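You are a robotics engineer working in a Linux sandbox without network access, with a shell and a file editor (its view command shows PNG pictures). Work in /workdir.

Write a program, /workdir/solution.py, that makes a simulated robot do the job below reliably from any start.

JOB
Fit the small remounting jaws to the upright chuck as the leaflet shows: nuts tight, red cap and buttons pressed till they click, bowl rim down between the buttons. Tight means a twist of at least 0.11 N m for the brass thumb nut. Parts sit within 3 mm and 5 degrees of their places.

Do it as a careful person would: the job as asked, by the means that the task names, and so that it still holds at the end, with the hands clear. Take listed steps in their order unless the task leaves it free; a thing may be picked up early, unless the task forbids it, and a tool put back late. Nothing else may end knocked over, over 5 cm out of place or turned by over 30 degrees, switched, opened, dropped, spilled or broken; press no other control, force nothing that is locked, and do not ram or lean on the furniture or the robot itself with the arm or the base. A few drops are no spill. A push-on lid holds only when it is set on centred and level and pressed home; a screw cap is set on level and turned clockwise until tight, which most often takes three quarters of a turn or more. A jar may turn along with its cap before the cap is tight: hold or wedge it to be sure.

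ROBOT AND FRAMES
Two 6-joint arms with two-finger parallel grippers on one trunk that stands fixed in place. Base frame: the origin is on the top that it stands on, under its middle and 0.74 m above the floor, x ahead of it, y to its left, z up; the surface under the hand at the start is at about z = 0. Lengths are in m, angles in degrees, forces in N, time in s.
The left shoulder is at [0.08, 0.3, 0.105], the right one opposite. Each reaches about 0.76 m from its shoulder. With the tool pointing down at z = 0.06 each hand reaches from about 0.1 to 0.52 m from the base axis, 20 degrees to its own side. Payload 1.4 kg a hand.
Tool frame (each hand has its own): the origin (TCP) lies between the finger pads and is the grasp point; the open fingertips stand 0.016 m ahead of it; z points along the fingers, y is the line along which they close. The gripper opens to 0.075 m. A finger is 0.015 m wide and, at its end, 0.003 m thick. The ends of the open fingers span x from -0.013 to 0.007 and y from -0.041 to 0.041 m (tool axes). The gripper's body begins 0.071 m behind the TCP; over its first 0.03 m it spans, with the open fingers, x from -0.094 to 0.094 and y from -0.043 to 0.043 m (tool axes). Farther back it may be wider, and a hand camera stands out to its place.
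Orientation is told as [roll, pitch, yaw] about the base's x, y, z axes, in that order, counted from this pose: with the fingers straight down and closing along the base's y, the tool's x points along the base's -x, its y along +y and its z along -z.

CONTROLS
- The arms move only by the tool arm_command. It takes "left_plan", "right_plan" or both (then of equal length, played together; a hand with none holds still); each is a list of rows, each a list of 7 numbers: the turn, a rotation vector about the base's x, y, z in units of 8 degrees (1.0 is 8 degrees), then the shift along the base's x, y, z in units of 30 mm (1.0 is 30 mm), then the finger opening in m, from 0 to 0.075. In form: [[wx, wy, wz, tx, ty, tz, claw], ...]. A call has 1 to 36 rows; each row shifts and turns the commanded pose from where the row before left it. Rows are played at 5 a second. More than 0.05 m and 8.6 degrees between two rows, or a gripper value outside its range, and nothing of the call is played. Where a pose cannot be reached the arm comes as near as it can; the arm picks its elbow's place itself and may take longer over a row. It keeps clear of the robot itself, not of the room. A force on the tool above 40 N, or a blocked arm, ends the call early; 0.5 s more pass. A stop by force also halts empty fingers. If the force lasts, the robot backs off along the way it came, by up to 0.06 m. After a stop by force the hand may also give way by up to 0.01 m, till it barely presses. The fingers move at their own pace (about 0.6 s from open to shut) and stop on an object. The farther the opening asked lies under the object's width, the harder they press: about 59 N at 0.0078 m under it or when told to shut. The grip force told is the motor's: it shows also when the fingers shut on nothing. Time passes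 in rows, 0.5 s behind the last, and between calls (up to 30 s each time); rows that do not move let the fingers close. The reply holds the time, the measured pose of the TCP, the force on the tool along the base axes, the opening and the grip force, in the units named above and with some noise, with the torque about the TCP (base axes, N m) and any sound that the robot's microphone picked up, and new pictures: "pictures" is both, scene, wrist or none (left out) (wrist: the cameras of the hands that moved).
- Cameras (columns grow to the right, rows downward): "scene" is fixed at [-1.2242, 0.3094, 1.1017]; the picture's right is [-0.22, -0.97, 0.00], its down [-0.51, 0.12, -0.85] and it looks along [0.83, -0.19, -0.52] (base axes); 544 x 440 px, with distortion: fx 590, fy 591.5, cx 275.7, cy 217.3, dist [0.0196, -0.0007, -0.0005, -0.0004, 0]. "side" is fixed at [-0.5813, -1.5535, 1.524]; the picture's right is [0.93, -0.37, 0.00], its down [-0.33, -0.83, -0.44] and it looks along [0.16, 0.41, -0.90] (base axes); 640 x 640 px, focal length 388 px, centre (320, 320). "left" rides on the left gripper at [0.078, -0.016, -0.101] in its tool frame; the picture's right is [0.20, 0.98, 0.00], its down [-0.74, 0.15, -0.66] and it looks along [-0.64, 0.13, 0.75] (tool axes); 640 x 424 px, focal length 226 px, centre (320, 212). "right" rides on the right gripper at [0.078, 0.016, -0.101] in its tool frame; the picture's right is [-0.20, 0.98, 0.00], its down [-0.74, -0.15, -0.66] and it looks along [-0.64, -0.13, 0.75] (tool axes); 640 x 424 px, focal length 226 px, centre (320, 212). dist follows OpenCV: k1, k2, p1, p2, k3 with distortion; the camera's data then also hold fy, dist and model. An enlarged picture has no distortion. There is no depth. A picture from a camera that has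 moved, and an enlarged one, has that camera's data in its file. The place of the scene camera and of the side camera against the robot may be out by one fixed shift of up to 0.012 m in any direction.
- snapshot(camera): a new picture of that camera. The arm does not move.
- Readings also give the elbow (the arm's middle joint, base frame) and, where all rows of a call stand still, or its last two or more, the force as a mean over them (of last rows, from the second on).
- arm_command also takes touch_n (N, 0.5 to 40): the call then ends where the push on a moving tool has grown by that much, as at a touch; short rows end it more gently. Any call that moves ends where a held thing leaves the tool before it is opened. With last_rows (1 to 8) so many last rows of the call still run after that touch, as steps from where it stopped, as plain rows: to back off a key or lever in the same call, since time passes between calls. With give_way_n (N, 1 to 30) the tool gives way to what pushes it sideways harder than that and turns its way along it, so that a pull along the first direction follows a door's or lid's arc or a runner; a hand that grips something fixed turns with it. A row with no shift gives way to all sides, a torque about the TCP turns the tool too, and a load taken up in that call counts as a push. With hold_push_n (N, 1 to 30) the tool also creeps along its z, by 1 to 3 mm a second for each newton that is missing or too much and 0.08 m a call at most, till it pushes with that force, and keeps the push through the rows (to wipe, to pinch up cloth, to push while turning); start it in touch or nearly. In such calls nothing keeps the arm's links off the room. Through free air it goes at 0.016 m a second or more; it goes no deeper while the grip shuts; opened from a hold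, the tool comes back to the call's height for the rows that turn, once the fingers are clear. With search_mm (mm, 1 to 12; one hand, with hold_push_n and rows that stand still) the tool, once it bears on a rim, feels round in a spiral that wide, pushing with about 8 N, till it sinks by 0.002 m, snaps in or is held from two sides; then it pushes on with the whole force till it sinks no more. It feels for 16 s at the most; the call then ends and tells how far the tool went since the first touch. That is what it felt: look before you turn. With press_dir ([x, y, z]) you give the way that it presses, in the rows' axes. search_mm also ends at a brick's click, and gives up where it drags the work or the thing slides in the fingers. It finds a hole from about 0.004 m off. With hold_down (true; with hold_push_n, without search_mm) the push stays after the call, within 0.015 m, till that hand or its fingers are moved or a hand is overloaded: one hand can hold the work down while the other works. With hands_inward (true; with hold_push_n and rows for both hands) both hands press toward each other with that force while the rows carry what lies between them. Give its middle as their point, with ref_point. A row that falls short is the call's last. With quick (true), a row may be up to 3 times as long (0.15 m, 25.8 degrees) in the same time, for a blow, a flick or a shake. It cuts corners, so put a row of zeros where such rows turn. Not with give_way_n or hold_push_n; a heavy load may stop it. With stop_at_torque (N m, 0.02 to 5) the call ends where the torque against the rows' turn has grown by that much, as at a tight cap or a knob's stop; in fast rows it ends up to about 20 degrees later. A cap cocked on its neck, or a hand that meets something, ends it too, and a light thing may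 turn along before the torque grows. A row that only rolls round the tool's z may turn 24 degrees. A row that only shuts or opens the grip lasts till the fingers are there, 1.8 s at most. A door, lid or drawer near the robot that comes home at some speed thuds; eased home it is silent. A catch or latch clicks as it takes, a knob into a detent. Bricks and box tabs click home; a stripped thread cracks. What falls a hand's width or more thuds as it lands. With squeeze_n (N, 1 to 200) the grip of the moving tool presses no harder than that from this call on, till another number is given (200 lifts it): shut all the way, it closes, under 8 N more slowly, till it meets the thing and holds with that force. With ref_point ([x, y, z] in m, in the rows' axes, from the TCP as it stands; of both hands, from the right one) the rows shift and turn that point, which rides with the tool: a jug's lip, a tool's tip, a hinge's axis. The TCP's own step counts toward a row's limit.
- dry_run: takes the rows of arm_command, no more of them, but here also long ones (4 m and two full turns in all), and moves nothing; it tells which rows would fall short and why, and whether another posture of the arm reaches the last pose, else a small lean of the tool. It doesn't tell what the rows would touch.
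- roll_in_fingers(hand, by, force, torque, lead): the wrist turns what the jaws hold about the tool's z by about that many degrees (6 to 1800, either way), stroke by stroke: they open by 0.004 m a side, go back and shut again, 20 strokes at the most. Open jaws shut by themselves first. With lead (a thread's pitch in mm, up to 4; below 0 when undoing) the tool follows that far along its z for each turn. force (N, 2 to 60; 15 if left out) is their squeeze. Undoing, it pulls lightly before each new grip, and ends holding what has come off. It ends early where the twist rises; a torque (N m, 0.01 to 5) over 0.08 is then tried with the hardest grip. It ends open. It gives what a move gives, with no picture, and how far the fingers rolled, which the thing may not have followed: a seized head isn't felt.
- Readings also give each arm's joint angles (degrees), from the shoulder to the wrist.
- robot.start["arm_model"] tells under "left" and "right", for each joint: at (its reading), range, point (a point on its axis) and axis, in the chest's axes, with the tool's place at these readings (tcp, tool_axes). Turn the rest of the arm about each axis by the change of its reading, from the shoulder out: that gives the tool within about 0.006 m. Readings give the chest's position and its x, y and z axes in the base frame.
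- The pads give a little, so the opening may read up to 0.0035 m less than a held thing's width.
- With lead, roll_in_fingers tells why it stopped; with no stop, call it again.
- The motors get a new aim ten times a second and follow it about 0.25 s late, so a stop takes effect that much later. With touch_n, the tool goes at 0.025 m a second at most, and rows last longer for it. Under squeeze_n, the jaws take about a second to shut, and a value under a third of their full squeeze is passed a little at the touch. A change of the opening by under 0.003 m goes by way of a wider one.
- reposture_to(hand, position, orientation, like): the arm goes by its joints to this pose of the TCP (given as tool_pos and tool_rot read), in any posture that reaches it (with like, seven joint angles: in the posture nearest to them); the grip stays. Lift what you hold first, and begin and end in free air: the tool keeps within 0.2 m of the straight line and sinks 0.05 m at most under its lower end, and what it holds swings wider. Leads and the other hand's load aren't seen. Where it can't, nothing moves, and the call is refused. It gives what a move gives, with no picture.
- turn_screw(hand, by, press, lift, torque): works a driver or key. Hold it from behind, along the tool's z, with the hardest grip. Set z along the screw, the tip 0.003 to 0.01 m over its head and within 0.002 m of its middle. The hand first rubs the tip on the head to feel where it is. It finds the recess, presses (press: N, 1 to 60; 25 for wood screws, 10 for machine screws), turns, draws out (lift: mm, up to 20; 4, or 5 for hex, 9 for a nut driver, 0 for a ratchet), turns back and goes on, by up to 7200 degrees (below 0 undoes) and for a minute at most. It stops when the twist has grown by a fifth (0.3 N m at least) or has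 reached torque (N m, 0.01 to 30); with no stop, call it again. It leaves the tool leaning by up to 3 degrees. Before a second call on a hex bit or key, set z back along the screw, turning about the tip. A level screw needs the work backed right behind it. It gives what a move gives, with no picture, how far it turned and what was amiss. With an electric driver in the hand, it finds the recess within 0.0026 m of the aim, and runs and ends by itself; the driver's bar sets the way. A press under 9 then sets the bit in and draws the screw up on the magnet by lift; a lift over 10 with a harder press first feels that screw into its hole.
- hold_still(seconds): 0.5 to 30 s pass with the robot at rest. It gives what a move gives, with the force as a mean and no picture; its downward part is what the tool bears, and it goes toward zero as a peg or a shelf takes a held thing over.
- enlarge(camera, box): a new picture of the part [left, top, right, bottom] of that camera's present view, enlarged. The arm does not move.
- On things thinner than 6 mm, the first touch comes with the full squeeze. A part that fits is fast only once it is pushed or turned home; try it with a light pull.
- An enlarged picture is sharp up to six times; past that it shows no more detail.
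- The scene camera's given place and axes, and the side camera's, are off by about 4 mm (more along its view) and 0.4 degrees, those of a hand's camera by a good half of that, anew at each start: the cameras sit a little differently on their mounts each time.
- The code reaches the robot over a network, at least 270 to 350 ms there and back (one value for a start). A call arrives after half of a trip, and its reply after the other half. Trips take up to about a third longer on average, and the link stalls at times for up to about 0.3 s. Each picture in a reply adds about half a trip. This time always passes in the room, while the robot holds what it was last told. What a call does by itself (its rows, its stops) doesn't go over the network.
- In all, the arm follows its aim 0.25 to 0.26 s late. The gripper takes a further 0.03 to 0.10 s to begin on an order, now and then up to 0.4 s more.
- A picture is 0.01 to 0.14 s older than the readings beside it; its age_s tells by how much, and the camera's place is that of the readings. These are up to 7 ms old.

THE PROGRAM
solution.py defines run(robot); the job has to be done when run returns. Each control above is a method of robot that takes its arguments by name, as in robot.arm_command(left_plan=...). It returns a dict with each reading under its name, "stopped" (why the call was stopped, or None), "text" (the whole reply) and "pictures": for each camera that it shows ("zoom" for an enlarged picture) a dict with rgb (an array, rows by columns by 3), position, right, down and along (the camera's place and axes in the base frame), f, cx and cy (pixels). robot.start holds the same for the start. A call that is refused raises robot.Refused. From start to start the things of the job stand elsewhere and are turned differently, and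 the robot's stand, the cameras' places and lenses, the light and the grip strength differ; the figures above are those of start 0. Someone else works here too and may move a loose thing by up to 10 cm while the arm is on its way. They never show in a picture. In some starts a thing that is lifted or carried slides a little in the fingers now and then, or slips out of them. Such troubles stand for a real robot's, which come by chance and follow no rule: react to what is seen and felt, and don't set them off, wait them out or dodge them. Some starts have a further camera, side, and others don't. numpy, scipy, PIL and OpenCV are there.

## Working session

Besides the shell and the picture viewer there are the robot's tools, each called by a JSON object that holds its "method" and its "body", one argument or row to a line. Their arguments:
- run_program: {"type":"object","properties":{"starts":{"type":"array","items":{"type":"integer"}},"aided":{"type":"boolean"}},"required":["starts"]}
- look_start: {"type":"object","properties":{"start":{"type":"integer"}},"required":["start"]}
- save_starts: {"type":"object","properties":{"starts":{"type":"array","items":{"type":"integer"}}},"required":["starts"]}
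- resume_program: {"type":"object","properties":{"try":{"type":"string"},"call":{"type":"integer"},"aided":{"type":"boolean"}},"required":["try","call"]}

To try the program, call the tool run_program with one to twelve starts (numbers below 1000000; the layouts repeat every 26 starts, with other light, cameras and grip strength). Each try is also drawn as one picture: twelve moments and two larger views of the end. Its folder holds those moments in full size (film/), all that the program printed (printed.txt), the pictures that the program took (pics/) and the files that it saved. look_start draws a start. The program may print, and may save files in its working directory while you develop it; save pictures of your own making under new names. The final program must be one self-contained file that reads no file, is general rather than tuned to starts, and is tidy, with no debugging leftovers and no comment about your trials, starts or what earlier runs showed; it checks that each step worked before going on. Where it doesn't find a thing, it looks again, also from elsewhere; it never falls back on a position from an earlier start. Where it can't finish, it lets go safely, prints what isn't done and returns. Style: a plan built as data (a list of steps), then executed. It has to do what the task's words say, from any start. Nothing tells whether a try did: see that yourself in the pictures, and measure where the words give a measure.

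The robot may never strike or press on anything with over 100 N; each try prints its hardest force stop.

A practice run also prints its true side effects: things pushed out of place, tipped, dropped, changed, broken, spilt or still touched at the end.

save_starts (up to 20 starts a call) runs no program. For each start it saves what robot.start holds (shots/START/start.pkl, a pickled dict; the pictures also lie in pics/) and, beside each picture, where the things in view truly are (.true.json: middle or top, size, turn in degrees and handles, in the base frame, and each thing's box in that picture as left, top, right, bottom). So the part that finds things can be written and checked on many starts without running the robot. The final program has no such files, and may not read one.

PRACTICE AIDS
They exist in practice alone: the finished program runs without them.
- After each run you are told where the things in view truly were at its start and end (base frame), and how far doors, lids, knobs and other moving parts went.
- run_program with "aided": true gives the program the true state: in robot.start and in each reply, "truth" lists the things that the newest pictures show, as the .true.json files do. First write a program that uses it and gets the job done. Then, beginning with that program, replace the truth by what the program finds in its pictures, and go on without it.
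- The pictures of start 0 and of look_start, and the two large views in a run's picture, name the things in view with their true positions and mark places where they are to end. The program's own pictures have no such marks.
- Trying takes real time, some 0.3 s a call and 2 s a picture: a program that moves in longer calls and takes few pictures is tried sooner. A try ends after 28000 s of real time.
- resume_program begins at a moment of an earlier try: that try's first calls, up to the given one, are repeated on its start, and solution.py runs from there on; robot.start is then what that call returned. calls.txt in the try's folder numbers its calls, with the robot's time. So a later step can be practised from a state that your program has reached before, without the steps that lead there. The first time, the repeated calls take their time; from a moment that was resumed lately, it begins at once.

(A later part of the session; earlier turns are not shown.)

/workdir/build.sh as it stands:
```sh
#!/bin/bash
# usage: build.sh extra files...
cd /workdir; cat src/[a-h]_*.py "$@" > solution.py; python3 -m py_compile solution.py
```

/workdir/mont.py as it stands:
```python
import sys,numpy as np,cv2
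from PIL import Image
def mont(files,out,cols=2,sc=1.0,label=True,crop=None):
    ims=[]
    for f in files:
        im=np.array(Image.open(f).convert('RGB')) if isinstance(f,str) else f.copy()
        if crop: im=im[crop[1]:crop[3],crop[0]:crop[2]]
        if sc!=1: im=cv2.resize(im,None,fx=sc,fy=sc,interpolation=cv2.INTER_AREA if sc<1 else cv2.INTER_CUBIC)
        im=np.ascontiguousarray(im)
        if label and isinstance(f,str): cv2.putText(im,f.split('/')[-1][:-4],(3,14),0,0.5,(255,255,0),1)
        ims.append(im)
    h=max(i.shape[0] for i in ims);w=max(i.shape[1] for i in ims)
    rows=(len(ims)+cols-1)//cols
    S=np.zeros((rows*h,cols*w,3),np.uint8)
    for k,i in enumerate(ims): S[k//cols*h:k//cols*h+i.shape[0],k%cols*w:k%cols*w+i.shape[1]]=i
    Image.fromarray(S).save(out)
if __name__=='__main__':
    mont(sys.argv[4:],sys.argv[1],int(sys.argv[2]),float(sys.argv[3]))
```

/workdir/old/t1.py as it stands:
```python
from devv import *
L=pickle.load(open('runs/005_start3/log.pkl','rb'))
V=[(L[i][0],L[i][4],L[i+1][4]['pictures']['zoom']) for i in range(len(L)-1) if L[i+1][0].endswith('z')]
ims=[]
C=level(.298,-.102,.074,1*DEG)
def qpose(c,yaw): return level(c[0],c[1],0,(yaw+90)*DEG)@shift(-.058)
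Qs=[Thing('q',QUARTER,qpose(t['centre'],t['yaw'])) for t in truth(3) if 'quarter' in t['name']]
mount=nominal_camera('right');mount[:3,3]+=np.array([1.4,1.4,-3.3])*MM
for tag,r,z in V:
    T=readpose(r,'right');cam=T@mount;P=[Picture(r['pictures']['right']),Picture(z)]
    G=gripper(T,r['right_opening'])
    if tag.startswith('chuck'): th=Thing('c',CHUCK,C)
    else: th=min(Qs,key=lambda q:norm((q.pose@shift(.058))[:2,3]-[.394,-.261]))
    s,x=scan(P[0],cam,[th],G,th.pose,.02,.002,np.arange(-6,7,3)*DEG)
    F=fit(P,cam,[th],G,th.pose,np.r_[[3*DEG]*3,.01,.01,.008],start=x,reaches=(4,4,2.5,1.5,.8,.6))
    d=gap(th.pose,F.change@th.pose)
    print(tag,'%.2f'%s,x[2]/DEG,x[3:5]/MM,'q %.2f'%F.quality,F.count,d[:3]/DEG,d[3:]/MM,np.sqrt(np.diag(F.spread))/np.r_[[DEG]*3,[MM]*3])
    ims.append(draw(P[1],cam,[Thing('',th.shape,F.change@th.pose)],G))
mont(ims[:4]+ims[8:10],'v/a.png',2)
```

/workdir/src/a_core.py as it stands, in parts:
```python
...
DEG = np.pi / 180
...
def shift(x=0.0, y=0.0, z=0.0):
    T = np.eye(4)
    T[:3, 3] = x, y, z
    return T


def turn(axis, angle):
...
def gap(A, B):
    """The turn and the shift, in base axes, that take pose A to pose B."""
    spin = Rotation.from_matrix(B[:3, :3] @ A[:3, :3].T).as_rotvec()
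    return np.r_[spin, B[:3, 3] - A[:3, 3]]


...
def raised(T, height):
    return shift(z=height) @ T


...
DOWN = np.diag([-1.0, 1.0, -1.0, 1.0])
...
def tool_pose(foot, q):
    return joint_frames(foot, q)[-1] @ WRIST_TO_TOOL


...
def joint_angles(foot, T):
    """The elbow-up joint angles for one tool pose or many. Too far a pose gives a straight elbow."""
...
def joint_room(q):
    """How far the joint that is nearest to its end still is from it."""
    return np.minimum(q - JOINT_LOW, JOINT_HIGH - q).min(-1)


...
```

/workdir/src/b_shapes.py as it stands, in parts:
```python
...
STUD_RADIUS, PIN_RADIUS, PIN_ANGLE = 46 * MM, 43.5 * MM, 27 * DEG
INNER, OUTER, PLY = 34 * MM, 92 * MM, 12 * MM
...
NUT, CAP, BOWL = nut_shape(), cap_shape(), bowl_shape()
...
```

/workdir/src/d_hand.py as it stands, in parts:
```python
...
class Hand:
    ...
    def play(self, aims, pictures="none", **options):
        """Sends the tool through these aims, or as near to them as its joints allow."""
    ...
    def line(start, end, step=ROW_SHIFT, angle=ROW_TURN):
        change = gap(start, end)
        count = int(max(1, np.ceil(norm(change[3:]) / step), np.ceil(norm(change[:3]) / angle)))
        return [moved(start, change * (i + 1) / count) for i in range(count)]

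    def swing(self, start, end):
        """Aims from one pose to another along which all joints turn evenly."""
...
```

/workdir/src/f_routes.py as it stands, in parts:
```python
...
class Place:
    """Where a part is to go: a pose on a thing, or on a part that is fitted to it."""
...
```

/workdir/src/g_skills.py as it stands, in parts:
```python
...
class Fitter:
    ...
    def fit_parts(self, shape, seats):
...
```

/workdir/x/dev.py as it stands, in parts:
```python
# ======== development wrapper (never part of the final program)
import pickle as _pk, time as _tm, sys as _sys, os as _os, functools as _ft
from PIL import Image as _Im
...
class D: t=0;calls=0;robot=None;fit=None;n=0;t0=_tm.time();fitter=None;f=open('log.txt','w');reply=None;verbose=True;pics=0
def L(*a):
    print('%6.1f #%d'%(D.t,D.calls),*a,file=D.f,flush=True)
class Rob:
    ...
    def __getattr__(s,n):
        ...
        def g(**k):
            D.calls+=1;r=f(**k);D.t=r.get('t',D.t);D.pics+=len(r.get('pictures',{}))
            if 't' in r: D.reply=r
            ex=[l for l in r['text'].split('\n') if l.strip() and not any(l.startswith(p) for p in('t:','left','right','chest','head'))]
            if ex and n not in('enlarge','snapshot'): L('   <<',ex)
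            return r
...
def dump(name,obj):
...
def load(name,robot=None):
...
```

```bash
cd /workdir && cat runs/015_start3/log.txt | head -130; cat devv.py; cat t2.py
```

```text
   0.0 #1   found quarter [442.  73.   6.] q0.83 n141 [-1.1   1.46  0.49 -6.07  0.45  2.44]
   0.0 #2   found quarter [ 391. -261.    6.] q0.74 n134 [ 1.11 -1.34 -1.79  3.32 -3.79 -0.98]
  12.7 #4   look l quarter True q0.86 n156 [-0.28 -0.15 -0.16 -0.12 -1.96  0.63]
  12.7 #4   found bowl [551. 258.  31.] q0.66 n99 [-0.34  0.28  0.42 23.51 10.72 -2.74]
  21.6 #5   look l bowl True q0.93 n148 [ 0.14  0.04 -0.11  0.44 -1.53 -3.49]
  27.5 #6   look l quarter True q0.83 n100 [-0.11  0.03 -0.15 -0.96 -2.1   0.27]
  27.5 #6   found board [304. 163.   9.] q0.97 n135 [ 0.01  0.58 -2.21 -6.74  8.16  3.52]
  27.5 #6   found cap [316.  80.  23.] q0.69 n54 [ 0.02 -0.02 -0.05 -0.66 -1.21 -0.16]
  27.5 #6   found nut [257. 199.  25.] q0.64 n60 [ 0.01  0.01  0.01  1.29 -2.21  0.01]
  27.5 #6   found nut [263. 159.  25.] q0.63 n59 [ 0.01  0.03  0.02 -1.99 -4.48  0.06]
  27.5 #6   found button [352. 129.  21.] q0.95 n42 [-0.   -0.    0.01 -0.24  0.42 -0.02]
  27.5 #6   found button [340. 212.  21.] q1.00 n44 [ 0.02  0.02  0.05  0.31  2.48 -0.03]
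  27.5 #6   found button [346. 170.  21.] q1.00 n44 [ 0.02  0.02 -0.    0.05 -0.11 -0.02]
  27.5 #6   found button [310. 123.  21.] q0.93 n41 [ 0.   -0.    0.02  0.32  0.7  -0.01]
  27.5 #6   found button [304. 165.  21.] q0.86 n38 [ 0.02  0.04  0.01  0.57  0.11 -0.01]
  27.5 #6   found button [293. 247.  21.] q1.00 n44 [ 0.02  0.    0.06 -1.98  2.22 -0.05]
  27.5 #6   found button [299. 206.  21.] q1.00 n44 [ 0.03  0.02 -0.01  0.76  2.69 -0.04]
  27.5 #6   found button [335. 252.  21.] q0.91 n40 [ 0.01 -0.    0.    0.49  1.39 -0.07]
  35.4 #7   look l board True q0.97 n134 [-0.07  0.57 -0.14 -1.1  -0.41 -0.92]
  35.4 #7   found quarter [168. -36.   6.] q0.77 n82 [ -0.1    0.03  24.28 -17.2    0.18   0.39]
  35.4 #7   found chuck [ 294. -111.   49.] q0.59 n143 [ 0.02 -0.07 -0.73 -4.31  2.62 -0.52]
  35.4 #7   found nut [235. 242.  25.] q0.67 n63 [ 0.01 -0.01  0.02 -0.46 -0.91  0.05]
  35.4 #7   found nut [269. 117.  25.] q0.68 n64 [-0.   -0.02 -0.04 -2.36 -0.02  0.01]
  44.8 #9   look r quarter True q0.84 n153 [-0.19 -1.02 -0.52  5.06 -2.15  4.69]
  44.8 #9   found quarter [ 209. -366.    6.] q0.80 n146 [-0.53  0.07 -3.02  1.54  6.37  0.99]
  48.8 #10   look r quarter True q0.82 n144 [ 0.27 -0.1   1.49 -5.05  4.07  1.59]
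  48.8 #10   look r chuck True q0.63 n159 [ 0.37  0.18 -0.21  0.37 -1.07 -0.67]
  54.0 #11   look r quarter True q0.97 n177 [ 0.12 -0.61  0.31  0.96  5.46  1.83]
  54.0 #11   look r quarter True q0.96 n175 [ 0.03 -0.05  0.03 -1.6  -2.94 -0.63]
  54.0 #11   look r chuck False q0.57 n142 [ 0.06 -0.03  0.15  0.09  0.03 -1.46]
  58.8 #12   look r quarter True q0.97 n173 [-0.41  0.12 -0.16 -1.4  -2.91 -1.04]
  58.8 #12   look r quarter True q0.73 n133 [-0.1  -0.03 -0.22  0.23  0.24 -0.14]
  58.8 #12 STEP quarter
  58.8 #12 PICK left quarter [168. -37.   6.] tilt 12 q [-71.  20.  14. -43.   6.  41.] real 56
  68.9 #15   look l quarter True q0.97 n177 [-0.28  0.65  0.12  1.11 -1.43  2.25]
  72.9 #18   look l quarter True q0.93 n154 [ 0.02  0.15  0.44  0.57 -1.26 -0.17]
  75.2 #19   held [-0.05  0.24 -0.55 -0.26 -0.75  0.5 ] op 0.0582
  75.2 #19 PUT left [ 295. -112.   72.]
  81.3 #21   hold True q0.82 n136 [-0.06 -0.02  0.   -0.14  0.18 -0.06] op 0.0582
  81.3 #21   look l chuck True q0.74 n111 [-0.04 -0.09 -0.08  0.77 -0.    0.47]
  81.3 #21   aim tip [-0.87  1.07 31.89] lean 0.6
  83.3 #23   hold True q0.82 n136 [-0.01 -0.01 -0.05 -0.09  0.1  -0.02] op 0.0582
  83.3 #23   look l chuck True q0.74 n114 [-0.09 -0.03 -0.11 -0.08 -0.64  0.4 ]
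  83.3 #23   aim tip [ 0.04 -0.31 19.18] lean 0.5
  87.4 #25   press 3 F [1.08, -2.74, 4.04] off [ 0.31  0.06 -0.01  0.04  0.05]
  91.9 #28   put -> True
  91.9 #29   measure quarter True q0.86 n156 [ 0.32  3.23  0.34 -1.28  0.01 -0.79]
  91.9 #29 STEP nut
  91.9 #29 PICK right nut [269. 117.  25.] tilt 5 q [ 64.  54. -44. -17.   1.  -3.] real 87
 104.3 #32   look r board True q0.89 n107 [ 0.65 -0.15  0.06 -2.54  4.62  5.33]
 104.3 #32   look r nut False q0.02 n2 [ 0.   -0.   -0.   -1.03 -0.02 -0.35]
 104.3 #32   look r quarter True q0.95 n172 [ 0.03 -0.3  -0.04 -0.82  0.26  0.59]
 104.3 #32   look r board True q0.91 n107 [ 0.01  0.09 -0.01  0.04  0.06  0.01]
 104.3 #32   found nut [286.  92.  26.] q0.91 n86 [ 0.01  0.03 -0.01 -0.54  1.79  0.32]
 104.3 #32 TROUBLE a nut is not where it was
 104.3 #32 PICK right nut [286.  92.  26.] tilt 5 q [ 61.  48. -35. -21.   1.   0.] real 97
 110.3 #34   look r board True q0.92 n104 [-0.05  0.02 -0.03 -0.72  0.61 -0.41]
 110.3 #34   look r nut True q0.82 n77 [-0.01  0.   -0.01 -0.32 -0.16  0.25]
 117.1 #39   look r board True q0.94 n95 [0.15 0.   0.08 0.   0.4  0.17]
 117.1 #39   look r nut True q0.86 n55 [ 0.   -0.01 -0.01 -1.18  0.48  0.31]
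 119.4 #40   held [ 0.08 -0.55  0.08 -2.44  0.2  -0.59] op 0.0206
 119.4 #40 PUT right [ 249. -111.   84.]
 125.1 #42   hold True q0.83 n53 [ 0.   -0.    0.41  0.13 -0.17 -0.06] op 0.0206
 125.1 #42   look r chuck True q0.83 n216 [-0.16 -0.47 -0.15 -1.46 -0.73 -0.36]
 125.1 #42   aim tip [ 0.91  0.31 23.15] lean 0.2
 127.4 #44   hold True q0.75 n48 [ 0.   -0.    0.49 -0.    0.01 -0.04] op 0.0206
 127.4 #44   look r chuck True q0.78 n180 [-0.08 -0.03 -0.01  0.07  0.02 -0.11]
 127.4 #44   aim tip [-0.76  0.24  9.02] lean 0.1
 129.5 #46   hold True q0.77 n49 [-0.01  0.    0.52 -0.02  0.01 -0.05] op 0.0206
 129.5 #46   look r chuck True q0.84 n198 [-0.1  -0.08  0.04 -0.23  0.02 -0.01]
 129.5 #46   aim tip [-0.01  0.97  8.9 ] lean 0.3
 131.5 #48   hold True q0.77 n49 [ 0.01 -0.    0.49 -0.07  0.07 -0.03] op 0.0206
 131.5 #48   look r chuck True q0.86 n199 [-0.1   0.09  0.01 -0.15 -0.38 -0.12]
 131.5 #48   aim tip [0.66 0.3  8.93] lean 0.4
 133.5 #50   hold True q0.78 n50 [-0.   -0.    0.42 -0.01  0.02 -0.04] op 0.0206
 133.5 #50   look r chuck True q0.86 n200 [ 0.04  0.05  0.03 -0.4   0.53  0.06]
 133.5 #50   aim tip [0.31 0.56 9.08] lean 0.3
 135.6 #52   hold True q0.78 n50 [ 0.   -0.    0.47  0.   -0.   -0.04] op 0.0206
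 135.6 #52   look r chuck True q0.85 n198 [-0.07 -0.06 -0.03  0.45 -0.53 -0.09]
 135.6 #52   aim tip [0.45 0.47 8.88] lean 0.4
 139.5 #54   press 3 F [2.0, 2.01, 7.95] off [-0.49  0.67  0.59 -0.45  6.22]
 141.9 #57   hold True q0.73 n47 [-0.04  0.    0.59  0.01  0.11 -0.  ] op 0.0205
 141.9 #57   look r chuck True q0.87 n200 [-0.03  0.09 -0.16 -0.08 -0.65  0.26]
 141.9 #57   aim tip [1.18 0.   8.93] lean 0.3
 143.9 #59   hold True q0.73 n47 [-0.04  0.    0.55  0.04  0.09 -0.01] op 0.0205
 143.9 #59   look r chuck True q0.87 n203 [ 0.01  0.06 -0.04 -0.24 -0.17 -0.28]
 143.9 #59   aim tip [-0.22  0.68  8.82] lean 0.1
 146.0 #61   hold True q0.77 n49 [-0.03  0.    0.47  0.06  0.06 -0.01] op 0.0205
 146.0 #61   look r chuck True q0.86 n200 [-0.12 -0.07 -0.01  0.6  -0.59  0.03]
 146.0 #61   aim tip [-0.43  0.36  8.96] lean 0.2
 148.0 #63   hold True q0.75 n48 [-0.04  0.    0.5   0.03  0.08 -0.01] op 0.0205
 148.0 #63   look r chuck True q0.85 n198 [-0.04 -0.02  0.04  0.07  0.23 -0.08]
 148.0 #63   aim tip [-0.17  0.62  9.08] lean 0.1
 150.1 #65   hold True q0.78 n50 [-0.04  0.    0.61 -0.02  0.15  0.01] op 0.0205
 150.1 #65   look r chuck True q0.85 n196 [-0.09 -0.    0.01 -0.47 -0.25 -0.08]
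 150.1 #65   aim tip [-0.51 -0.49  9.2 ] lean 0.3
 154.1 #67   press 3 F [1.36, 1.36, 7.49] off [-0.53  0.49  0.57 -0.1   6.15]
 156.5 #70   hold True q0.78 n50 [-0.04  0.    0.93  0.03 -0.05 -0.04] op 0.0205
 156.5 #70   look r chuck True q0.86 n200 [ 0.03  0.03  0.05 -0.63  0.48  0.14]
 156.5 #70   aim tip [1.02 0.25 9.99] lean 0.5
 158.5 #72   hold True q0.80 n51 [-0.04  0.    1.06  0.08 -0.1  -0.07] op 0.0205
 158.5 #72   look r chuck True q0.86 n201 [ 0.04 -0.06 -0.01  0.2   0.47 -0.18]
 158.5 #72   aim tip [1.1  0.93 9.86] lean 0.7
 162.5 #74   press 3 F [1.3, 1.57, 7.4] off [-0.39  0.34  0.67 -0.77  6.05]
 164.9 #77   hold True q0.77 n49 [-0.01 -0.    0.81  0.2  -0.13 -0.04] op 0.0205
 164.9 #77   look r chuck True q0.86 n199 [ 0.02  0.1   0.1  -0.92  0.55 -0.45]
 164.9 #77   aim tip [ 0.37 -0.32  8.46] lean 0.2
 166.9 #79   hold True q0.77 n49 [-0.02 -0.    0.79  0.13 -0.05 -0.03] op 0.0205
 166.9 #79   look r chuck True q0.86 n199 [ 0.02 -0.02 -0.09  0.13 -0.32  0.09]
 166.9 #79   aim tip [ 0.37 -0.35  8.54] lean 0.3
 169.0 #81   hold True q0.78 n50 [-0.02 -0.    0.8   0.12 -0.04 -0.03] op 0.0205
 169.0 #81   look r chuck True q0.87 n200 [ 0.02 -0.02 -0.02  0.26 -0.23  0.2 ]
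 169.0 #81   aim tip [ 0.34 -0.41  8.63] lean 0.3
 171.0 #83   hold True q0.77 n49 [-0.02 -0.    0.77  0.13 -0.05 -0.02] op 0.0205
 171.0 #83   look r chuck True q0.86 n198 [ 0.01 -0.    0.01  0.03 -0.07  0.11]
 171.0 #83   aim tip [ 0.3  -0.47  8.6 ] lean 0.3
 173.1 #85   hold True q0.77 n49 [-0.02 -0.    0.84  0.18 -0.08 -0.04] op 0.0206
 173.1 #85   look r chuck True q0.84 n193 [ 0.01  0.11 -0.05 -0.31 -0.41 -0.17]
 173.1 #85   aim tip [ 0.29 -0.54  8.49] lean 0.2
 177.1 #87   press 3 F [1.59, 1.85, 7.5] off [-0.27  0.26  0.52 -0.11  6.13]
 179.5 #90   hold True q0.70 n45 [-0.01 -0.    0.81  0.04 -0.1  -0.03] op 0.0206
 179.5 #90   look r chuck True q0.86 n199 [-0.04 -0.03  0.12 -0.52  0.33  0.3 ]
 179.5 #90   aim tip [-1.12  0.34 10.28] lean 0.4
 181.5 #92   hold True q0.73 n47 [-0.01 -0.    0.88  0.05 -0.13 -0.03] op 0.0206
 181.5 #92   look r chuck True q0.84 n197 [-0.02 -0.14 -0.17  1.26 -0.47  0.07]
 181.5 #92   aim tip [-0.72  0.68 10.23] lean 0.4
 185.6 #94   press 3 F [1.5, 1.62, 7.43] off [-0.23  0.38  0.67 -0.45  6.16]
 188.0 #97   hold True q0.78 n50 [-0.01 -0.    0.97  0.05 -0.13 -0.04] op 0.0206
 188.0 #97   look r chuck True q0.88 n204 [-0.12 -0.03 -0.06 -0.07 -0.53  0.24]
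 188.0 #97   aim tip [ 0.4  -1.03 10.46] lean 0.1
import glob as _g
for _f in sorted(_g.glob('/workdir/src/[a-h]_*.py')): exec(compile(open(_f).read(),_f,'exec'))
import pickle,glob,json,time,sys
from mont import mont
np.set_printoptions(precision=2,suppress=True,linewidth=200)
U=np.r_[[DEG]*3,[MM]*3]
def draw(pic,camera,things,others=(),col=(255,0,0),im=None):
    im=np.clip(pic.rgb,0,255).astype(np.uint8).copy() if im is None else im
    if not things: return im
    e,_=visible_edges(camera,things,others)
    for u in pic.project(camera,e.points):
        if pic.inside(u): cv2.circle(im,(int(round(u[0])),int(round(u[1]))),1 if pic.f>300 else 0,col,-1)
    return im
def truth(s):
    T={}
    for f in glob.glob(f'/workdir/shots/{s}/pics/*.true.json'):
        for t in json.load(open(f))['things']: T[(t['name'],tuple(t['centre']))]=t
    return list(T.values())
class Fake:
    def __init__(s,start): s.start=start
from t1 import *
import io,contextlib,os
def seats(w,shape):
    c=w.chuck;A=np.arange(4)*90*DEG
    if shape is CAP: return [Place(shift(z=-BORE_DEPTH),c)]
    if shape is QUARTER: return [Place(turn(2,a),c) for a in A]
    if shape is NUT: return [Place(turn(2,a)@shift(STUD_RADIUS,0,PLY),c) for a in A]
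    if shape is BUTTON: return [Place(turn(2,a+b)@shift(BUTTON_RADIUS,0,PLY),c) for a in A for b in (BUTTON_ANGLE,-BUTTON_ANGLE)]
    return [Place(shift(z=PLY),c)]
for s in map(int,sys.argv[1:]):
    with contextlib.redirect_stdout(io.StringIO()): w=survey(s)
    t0=time.time();print(s,w.chuck.pose[:2,3].round(2),end=' ')
    for shape in (CAP,QUARTER,NUT,BUTTON,BOWL):
        S=seats(w,shape);print(' '+shape.name[:3],end=':')
        while S:
            P=Planner(w)
            try: r=P.route(shape,S)
            except Trouble as t: print('FAIL',len(S),end=' ');break
            held=Thing(shape,inv(r.grip));T=r.thing.pose@r.grip
            tilt=np.arctan2(-T[2,0],-T[2,2])/DEG
            c1=P.costs(r.hand,T[None],min(HANDLING[shape].width+.016,.075),.012)[0];c2=P.putting(r.hand,shape,r.place,held).min()
            print('%s%d(%d,%d)'%(r.hand.name[0].upper(),round(tilt),c1,c2),end='')
            w.holes+=[(shape,Place(inv(b.pose)@r.thing.pose,b)) for b in w.all_of(BOARD) if HANDLING[shape].clicks and w.on(b,r.thing)]
            w.remove(r.thing)
            if r.place in S: S.remove(r.place);w.fitted.append(Thing(shape,r.place.within))
            else: w.add(Thing(shape,r.place.pose),sizes(1,1));print('*',end='')
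            if shape is NUT and r.place.thing: h,st=P.stroke(r.place.pose);print('[%s%d/%d]'%(h.name[0],round(np.arctan2(-st[0,2,0],-st[0,2,2])/DEG),len(st)*7.5),end='')
            print(end=' ')
    print('%.0fs'%(time.time()-t0))
```

```bash
cd /workdir && sed -i "s/if l.strip() and not any(l.startswith(p) for p in('t:','left','right','chest','head'))/if l.strip() and not _re.match(r'(t|chest \\\\w+|(left|right)_(tool_pos|tool_rot|force|moment|opening|finger_force|joint angles|elbow|mean force)):',l)/; s/^import pickle as _pk,/import re as _re, pickle as _pk,/" x/dev.py && grep -n "_re" x/dev.py; ls runs/015_start6/film runs/015_start6/pics | head -40
```

```text
4:import re as _re, pickle as _pk, time as _tm, sys as _sys, os as _os, functools as _ft
18:            ex=[l for l in r['text'].split('\n') if l.strip() and not _re.match(r'(t|chest \w+|(left|right)_(tool_pos|tool_rot|force|moment|opening|finger_force|joint angles|elbow|mean force)):',l)]
runs/015_start6/film:
00_0s.png
01_19s.png
02_29s.png
03_45s.png
04_59s.png
05_64s.png
06_80s.png
07_86s.png
08_100s.png
09_113s.png
10_120s.png
11_126s.png

runs/015_start6/pics:
000_left.json
000_left.png
000_right.json
000_right.png
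000_scene.json
000_scene.png
000_side.json
000_side.png
001_zoom.json
001_zoom.png
002_zoom.json
002_zoom.png
005_left.json
005_left.png
006_left.json
006_left.png
008_left.json
008_left.png
009_left.json
009_left.png
012_right.json
012_right.png
014_right.json
014_right.png
015_right.json
```

View /workdir/runs/015_start6/film.png

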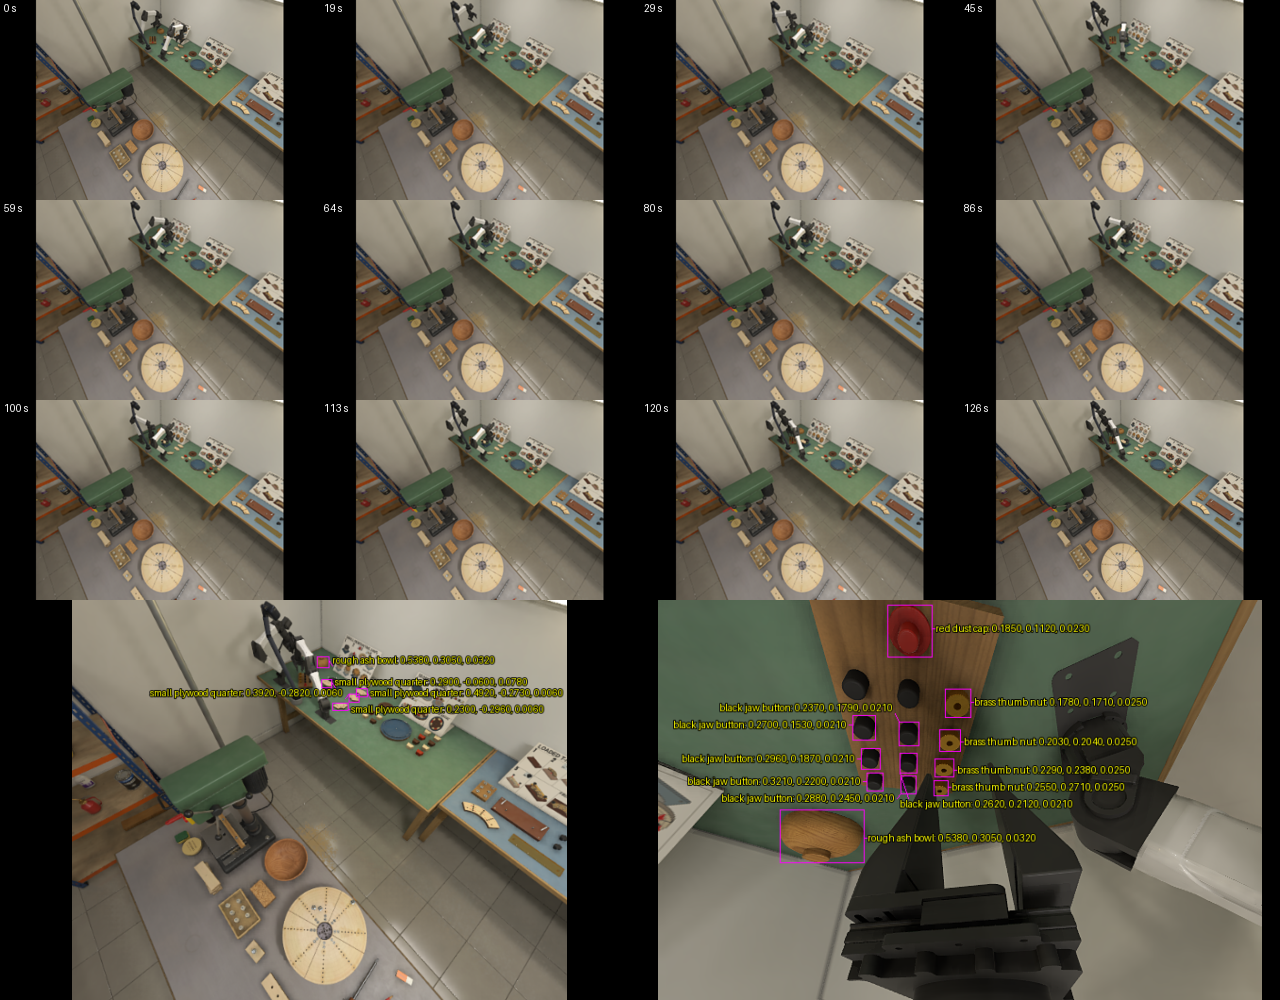

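```bash
cd /workdir && cat > x/e2.py <<'EOF'
def run(robot):
    R=Rob(robot);f=load('/workdir/runs/015_start6/step_nut_39.pkl',R);D.fitter=f;w=f.world
    c=w.chuck;st=w.fitted[0].pose
    try: f.fit_parts(NUT,[Place(st@shift(STUD_RADIUS,0,PLY),c)])
    except Exception as e: L('EXC',repr(e))
EOF
./build.sh x/dev.py x/e2.py
```

```text
(no output)
```

{"method": "resume_program", "body": {
  "try": "015_start6",
  "call": 39
}}

```text
start 6: the program ran to its end; ended at 95 s after 0 calls; force stops 0; side effects: none; picture: runs/016_start6/film.png
truly, at the start (base frame, m): small plywood quarter middle [0.23, -0.296, 0.006], turned -36.0 degrees; small plywood quarter middle [0.392, -0.282, 0.006], turned -96.0 degrees; small plywood quarter middle [0.492, -0.273, 0.006], turned -86.0 degrees; small plywood quarter middle [0.471, 0.088, 0.006], turned -103.0 degrees; rough ash bowl middle [0.538, 0.305, 0.032], turned -83.0 degrees; red dust cap middle [0.185, 0.112, 0.023], turned -128.0 degrees; black jaw button middle [0.321, 0.22, 0.021], turned -128.0 degrees; button board middle [0.237, 0.179, 0.009], turned -128.0 degrees; padauk wedge middle [0.363, -0.515, 0.012], turned -90.0 degrees; maple wedge middle [0.293, -0.515, 0.012], turned -90.0 degrees; walnut floor disc middle [0.503, -0.55, 0.012], turned -90.0 degrees; maple wedge middle [0.363, -0.6, 0.012], turned -90.0 degrees; leaflet middle [0.643, -0.06, 0.133], turned -90.0 degrees; walnut wedge middle [0.293, -0.6, 0.012], turned -90.0 degrees
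truly, at the end (base frame, m): small plywood quarter middle [0.23, -0.296, 0.006], turned -36.0 degrees; small plywood quarter middle [0.392, -0.282, 0.006], turned -96.0 degrees; small plywood quarter middle [0.492, -0.273, 0.006], turned -86.0 degrees; small plywood quarter middle [0.29, -0.06, 0.078], turned 90.0 degrees; rough ash bowl middle [0.538, 0.305, 0.032], turned -83.0 degrees; red dust cap middle [0.185, 0.112, 0.023], turned -128.0 degrees; black jaw button middle [0.321, 0.22, 0.021], turned -128.0 degrees; button board middle [0.237, 0.179, 0.009], turned -128.0 degrees; maple wedge middle [0.293, -0.515, 0.012], turned -90.0 degrees; leaflet middle [0.643, -0.06, 0.133], turned -90.0 degrees; padauk wedge middle [0.363, -0.515, 0.012], turned -90.0 degrees; walnut wedge middle [0.293, -0.6, 0.012], turned -90.0 degrees; maple wedge middle [0.363, -0.6, 0.012], turned -90.0 degrees
```

```bash
cd /workdir && cat runs/016_start6/log.txt runs/016_start6/printed.txt
```

```text
   0.0 #0 STEP nut
   0.0 #0 EXC ValueError('operands could not be broadcast together with shapes (3,1,2,8) (0,) ')
```

```bash
cd /workdir && sed -i 's/^def run(robot):/Planner.outlook=lambda *a:0\ndef run(robot):/' x/e2.py && ./build.sh x/dev.py x/e2.py
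```

```text
(no output)
```

{"method": "resume_program", "body": {
  "try": "015_start6",
  "call": 39
}}

```text
start 6: the program ran to its end; ended at 115 s after 8 calls; force stops 0; side effects: none; picture: runs/017_start6/film.png
truly, at the start (base frame, m): small plywood quarter middle [0.23, -0.296, 0.006], turned -36.0 degrees; small plywood quarter middle [0.392, -0.282, 0.006], turned -96.0 degrees; small plywood quarter middle [0.492, -0.273, 0.006], turned -86.0 degrees; small plywood quarter middle [0.471, 0.088, 0.006], turned -103.0 degrees; rough ash bowl middle [0.538, 0.305, 0.032], turned -83.0 degrees; red dust cap middle [0.185, 0.112, 0.023], turned -128.0 degrees; black jaw button middle [0.321, 0.22, 0.021], turned -128.0 degrees; button board middle [0.237, 0.179, 0.009], turned -128.0 degrees; padauk wedge middle [0.363, -0.515, 0.012], turned -90.0 degrees; maple wedge middle [0.293, -0.515, 0.012], turned -90.0 degrees; walnut floor disc middle [0.503, -0.55, 0.012], turned -90.0 degrees; maple wedge middle [0.363, -0.6, 0.012], turned -90.0 degrees; leaflet middle [0.643, -0.06, 0.133], turned -90.0 degrees; walnut wedge middle [0.293, -0.6, 0.012], turned -90.0 degrees
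truly, at the end (base frame, m): small plywood quarter middle [0.23, -0.296, 0.006], turned -36.0 degrees; small plywood quarter middle [0.392, -0.282, 0.006], turned -96.0 degrees; small plywood quarter middle [0.492, -0.273, 0.006], turned -86.0 degrees; small plywood quarter middle [0.29, -0.06, 0.078], turned 90.0 degrees; rough ash bowl middle [0.538, 0.305, 0.032], turned -83.0 degrees; red dust cap middle [0.185, 0.112, 0.023], turned -128.0 degrees; brass thumb nut middle [0.255, 0.271, 0.025], turned -128.0 degrees; black jaw button middle [0.288, 0.245, 0.021], turned -128.0 degrees; black jaw button middle [0.321, 0.22, 0.021], turned -128.0 degrees; brass thumb nut middle [0.229, 0.238, 0.025], turned -128.0 degrees; black jaw button middle [0.262, 0.212, 0.021], turned -128.0 degrees; black jaw button middle [0.296, 0.187, 0.021], turned -128.0 degrees; brass thumb nut middle [0.203, 0.204, 0.025], turned -128.0 degrees; black jaw button middle [0.237, 0.179, 0.021], turned -128.0 degrees; black jaw button middle [0.27, 0.153, 0.021], turned -128.0 degrees; brass thumb nut middle [0.178, 0.171, 0.025], turned -128.0 degrees
Trying again: the right hand stopped: out of reach
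Trying again: the right hand stopped: out of reach
Trying again: the right hand stopped: out of reach
Trying again: the right hand stopped: out of reach
Trying again: the right hand stopped: out of reach
Trying again: the right hand stopped: out of reach
Trying again: the right hand stopped: out of reach
```

```bash
cd /workdir && cat runs/017_start6/log.txt | cut -c1-900 | head -30
```

```text
   0.0 #0 STEP nut
   0.0 #0 PICK right nut [182. 167.  25.] tilt 12 q [ 77.  48. -36. -27.  -0.  -4.] real 0
  98.6 #1    << ["left joints allow a turn about the tool's z of: [120.0, -90.0]"]
 103.0 #2    << ['right hand out of reach, approached as far as the arm can: row 18 (row 18: the arm would meet the other arm; short by 0.017 m and 3.0 degrees)', "right joints allow a turn about the tool's z of: [110.0, -120.0]"]
 103.0 #2 TROUBLE the right hand stopped: out of reach
 103.0 #2 PICK right nut [182. 167.  25.] tilt 12 q [ 77.  48. -36. -27.  -0.  -4.] real 6
 104.9 #3    << ['right hand out of reach, approached as far as the arm can: row 4 (row 4: the arm would meet the other arm; short by 0.012 m and 5.0 degrees)', "right joints allow a turn about the tool's z of: [110.0, -120.0]"]
 104.9 #3 TROUBLE the right hand stopped: out of reach
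 104.9 #3 PICK right nut [182. 167.  25.] tilt 12 q [ 77.  48. -36. -27.  -0.  -4.] real 8
 106.8 #4    << ['right hand out of reach, approached as far as the arm can: row 4 (row 4: the arm would meet the other arm; short by 0.005 m and 5.0 degrees)', "right joints allow a turn about the tool's z of: [110.0, -120.0]"]
 106.8 #4 TROUBLE the right hand stopped: out of reach
 106.8 #4 PICK right nut [182. 167.  25.] tilt 12 q [ 77.  48. -36. -27.  -0.  -4.] real 9
 108.7 #5    << ['right hand out of reach, approached as far as the arm can: row 4 (row 4: the arm would meet the other arm; short by 0.002 m and 5.0 degrees)', "right joints allow a turn about the tool's z of: [0.0, -120.0]"]
 108.7 #5 TROUBLE the right hand stopped: out of reach
 108.7 #5 PICK right nut [182. 167.  25.] tilt 12 q [ 77.  48. -36. -27.  -0.  -4.] real 11
 110.5 #6    << ['right hand out of reach, approached as far as the arm can: row 4 (row 4: the arm would meet the other arm; short by 0.002 m and 5.0 degrees)', "right joints allow a turn about the tool's z of: [0.0, -120.0]"]
 110.5 #6 TROUBLE the right hand stopped: out of reach
 110.5 #6 PICK right nut [182. 167.  25.] tilt 12 q [ 77.  48. -36. -27.  -0.  -4.] real 12
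 112.4 #7    << ['right hand out of reach, approached as far as the arm can: row 4 (row 4: the arm would meet the other arm; short by 0.002 m and 6.0 degrees)', "right joints allow a turn about the tool's z of: [0.0, -120.0]", 'the right forearm leant on something, up to 4 N']
 112.4 #7 TROUBLE the right hand stopped: out of reach
 112.4 #7 PICK right nut [182. 167.  25.] tilt 12 q [ 77.  48. -36. -27.  -0.  -4.] real 14
 114.2 #8    << ['right hand out of reach, approached as far as the arm can: row 4 (row 4: the arm would meet the other arm; short by 0.002 m and 6.0 degrees)', "right joints allow a turn about the tool's z of: [0.0, -130.0]", 'the right forearm leant on something, up to 5 N']
 114.2 #8 EXC Trouble('the right hand stopped: out of reach')
```

```bash
cd /workdir && ls shots | tr '\n' ' '; python3 mont.py v/rooms.png 4 0.7 $(for s in 0 1 2 3 4 5 7 8 9 10 11 12; do ls shots/$s/pics/000_scene.png; done)
```

```text
0 1 10 11 12 13 14 15 16 17 18 19 2 20 21 22 23 24 25 3 4 5 6 7 8 9 
```

View /workdir/v/rooms.png

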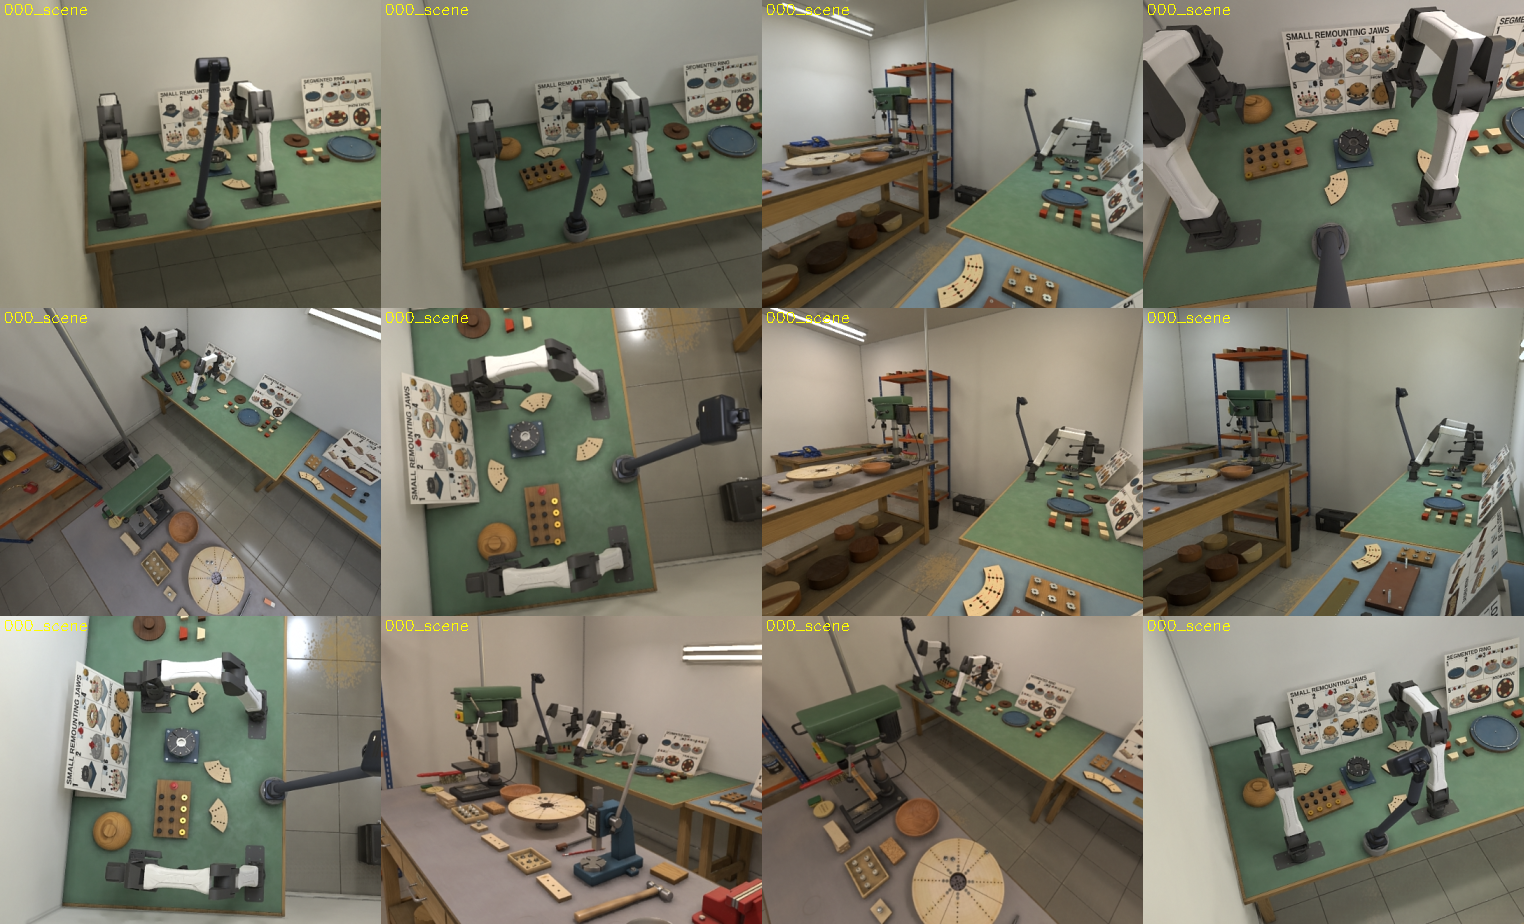

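```bash
cd /workdir && cat > x/e3.py <<'EOF'
def run(robot):
    R=Rob(robot);f=Fitter(R);w=f.world;rng=np.random.default_rng(0)
    P=np.array([0,-25,-62,-15,0,0])*DEG
    out=[]
    for h in w.hands:
        up=raised(h.aim,.12)
        h.play(h.line(h.aim,up)+h.swing(up,tool_pose(h.foot,P))+[tool_pose(h.foot,P)],pictures='both');L(h.name,h.q/DEG)
    def rows(h,poses):
        a=h.aim;r=[]
        for T in poses:
            g=gap(a,T);a=T;r.append([float(v) for v in np.r_[g[:3]/(8*DEG),g[3:]/.03,.04]])
        return r
    for h,o in ((w.hands[0],w.hands[1]),(w.hands[1],w.hands[0])):
        mid=tool_pose(h.foot,np.array([0,10,0,-20,0,0])*DEG)
        h.play(h.swing(h.aim,mid))
        sg=-1 if h.name=='left' else 1
        for i in range(150):
            kind=('own','other','mast')[i%3]
            z=rng.uniform(.01,.16);tilt=rng.uniform(-15,40)*DEG
            if kind=='own':
                a=sg*rng.uniform(0,85)*DEG;d=np.array([np.cos(a),np.sin(a),0]);p0=h.foot*[1,1,0]+.3*d;p1=h.foot*[1,1,0]+.08*d
            else:
                c=o.foot*[1,1,0] if kind=='other' else np.zeros(3)
                a=(-sg*rng.uniform(50,90) if kind=='other' else rng.uniform(-40,40))*DEG;d=np.array([np.cos(a),np.sin(a),0]);p0=c+.24*d;p1=c+.03*d
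            yaw=np.arctan2(*(p1-h.foot)[1::-1])+rng.uniform(-100,100)*DEG
            O=turn(2,yaw)@turn(1,-tilt)@DOWN
            T=[shift(*(p0+(p1-p0)*s+[0,0,z]))@O for s in np.linspace(0,1,23)]
            Q=joint_angles(h.foot,np.array(T))
            if joint_room(Q[:10]).min()<0: continue
            try: r=robot.dry_run(**{h.name+'_plan':rows(h,[raised(T[0],.03)]+T)})
            except robot.Refused as e: L('refused',e);continue
            out.append((h.name,kind,h.foot,o.foot,o.q,np.array(T),r['text']))
        h.play(h.swing(h.aim,tool_pose(h.foot,P)))
    _pk.dump(out,open('dry.pkl','wb'))
EOF
./build.sh x/dev.py x/e3.py
```

```text
(no output)
```

{"method": "run_program", "body": {
  "starts": [0]
}}

```text
start 0: the program crashed; ended at 4 s after 1 calls; force stops 0; side effects: none; picture: runs/018_start0/film.png
truly, at the start (base frame, m): small plywood quarter middle [0.195, -0.218, 0.006], turned 64.0 degrees; small plywood quarter middle [0.458, -0.229, 0.006], turned -166.0 degrees; small plywood quarter middle [0.37, -0.392, 0.006], turned -125.0 degrees; small plywood quarter middle [0.467, -0.008, 0.006], turned -83.0 degrees; rough ash bowl middle [0.49, 0.256, 0.032], turned -92.0 degrees; red dust cap middle [0.314, 0.051, 0.023], turned -84.0 degrees; brass thumb nut middle [0.254, 0.213, 0.025], turned -84.0 degrees; black jaw button middle [0.296, 0.218, 0.021], turned -84.0 degrees; black jaw button middle [0.338, 0.222, 0.021], turned -84.0 degrees; brass thumb nut middle [0.259, 0.171, 0.025], turned -84.0 degrees; black jaw button middle [0.3, 0.176, 0.021], turned -84.0 degrees; black jaw button middle [0.342, 0.18, 0.021], turned -84.0 degrees; brass thumb nut middle [0.263, 0.13, 0.025], turned -84.0 degrees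; black jaw button middle [0.305, 0.134, 0.021], turned -84.0 degrees; black jaw button middle [0.347, 0.139, 0.021], turned -84.0 degrees; brass thumb nut middle [0.268, 0.088, 0.025], turned -84.0 degrees
truly, at the end (base frame, m): small plywood quarter middle [0.195, -0.218, 0.006], turned 64.0 degrees; small plywood quarter middle [0.458, -0.229, 0.006], turned -166.0 degrees; small plywood quarter middle [0.37, -0.392, 0.006], turned -125.0 degrees; small plywood quarter middle [0.467, -0.008, 0.006], turned -83.0 degrees; rough ash bowl middle [0.49, 0.256, 0.032], turned -92.0 degrees; red dust cap middle [0.314, 0.051, 0.023], turned -84.0 degrees; brass thumb nut middle [0.254, 0.213, 0.025], turned -84.0 degrees; black jaw button middle [0.296, 0.218, 0.021], turned -84.0 degrees; black jaw button middle [0.338, 0.222, 0.021], turned -84.0 degrees; brass thumb nut middle [0.259, 0.171, 0.025], turned -84.0 degrees; black jaw button middle [0.3, 0.176, 0.021], turned -84.0 degrees; black jaw button middle [0.342, 0.18, 0.021], turned -84.0 degrees; brass thumb nut middle [0.263, 0.13, 0.025], turned -84.0 degrees; black jaw button middle [0.305, 0.134, 0.021], turned -84.0 degrees; black jaw button middle [0.347, 0.139, 0.021], turned -84.0 degrees; brass thumb nut middle [0.268, 0.088, 0.025], turned -84.0 degrees
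Traceback (most recent call last):
  File "solution.py", line 1651, in run
    h.play(h.line(h.aim,up)+h.swing(up,tool_pose(h.foot,P))+[tool_pose(h.foot,P)],pictures='both');L(h.name,h.q/DEG)
    ~~~~~~^^^^^^^^^^^^^^^^^^^^^^^^^^^^^^^^^^^^^^^^^^^^^^^^^^^^^^^^^^^^^^^^^^^^^^^^^^^^^^^^^^^^^^^^
  File "solution.py", line 794, in play
    raise Trouble(f"the {self.name} hand stopped: {reply['stopped'] or 'out of reach'}")
<run_path>.Trouble: the left hand stopped: stopped in row 16 (left hand): the arm was blocked (hand on something outside); the commanded pose is now the measured one
```

```bash
cd /workdir && d=$(ls -d runs/018*); cat $d/log.txt | cut -c1-300 | head; python3 -c "
import pickle
o=pickle.load(open('$d/dry.pkl','rb'));print(len(o))
for r in o[:9]: print(r[0],r[1],r[-1][:700]);print()
"
```

```text
   4.0 #1    << ["left joints allow a turn about the tool's z of: [10.0, -90.0]", 'the left forearm leant on something, up to 17 N', 'stops so far: 1', 'stopped in row 16 (left hand): the arm was blocked (hand on something outside); the commanded pose is now the measured one']Traceback (most recent call last):
  File "<string>", line 3, in <module>
    o=pickle.load(open('runs/018_start0/dry.pkl','rb'));print(len(o))
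                  ~~~~^^^^^^^^^^^^^^^^^^^^^^^^^^^^^^^^
FileNotFoundError: [Errno 2] No such file or directory: 'runs/018_start0/dry.pkl'
```

View /workdir/runs/018_start0/film.png

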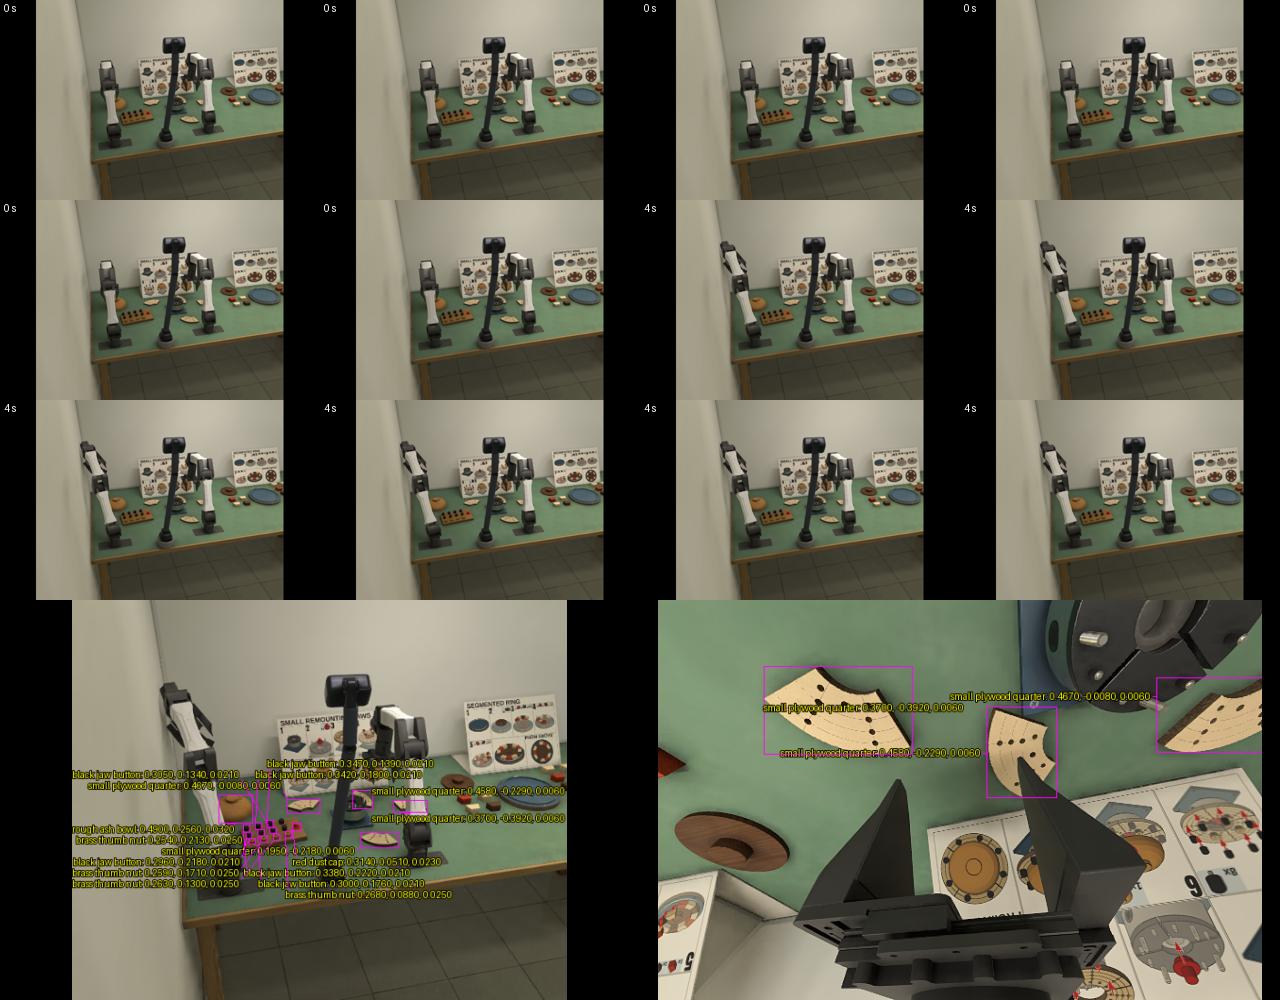

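```bash
cd /workdir && sed -i 's/P=np.array(\[0,-25,-62,-15,0,0\])/P=np.array([0,-10,-45,-55,0,0])/' x/e3.py && ./build.sh x/dev.py x/e3.py
```

```text
(no output)
```

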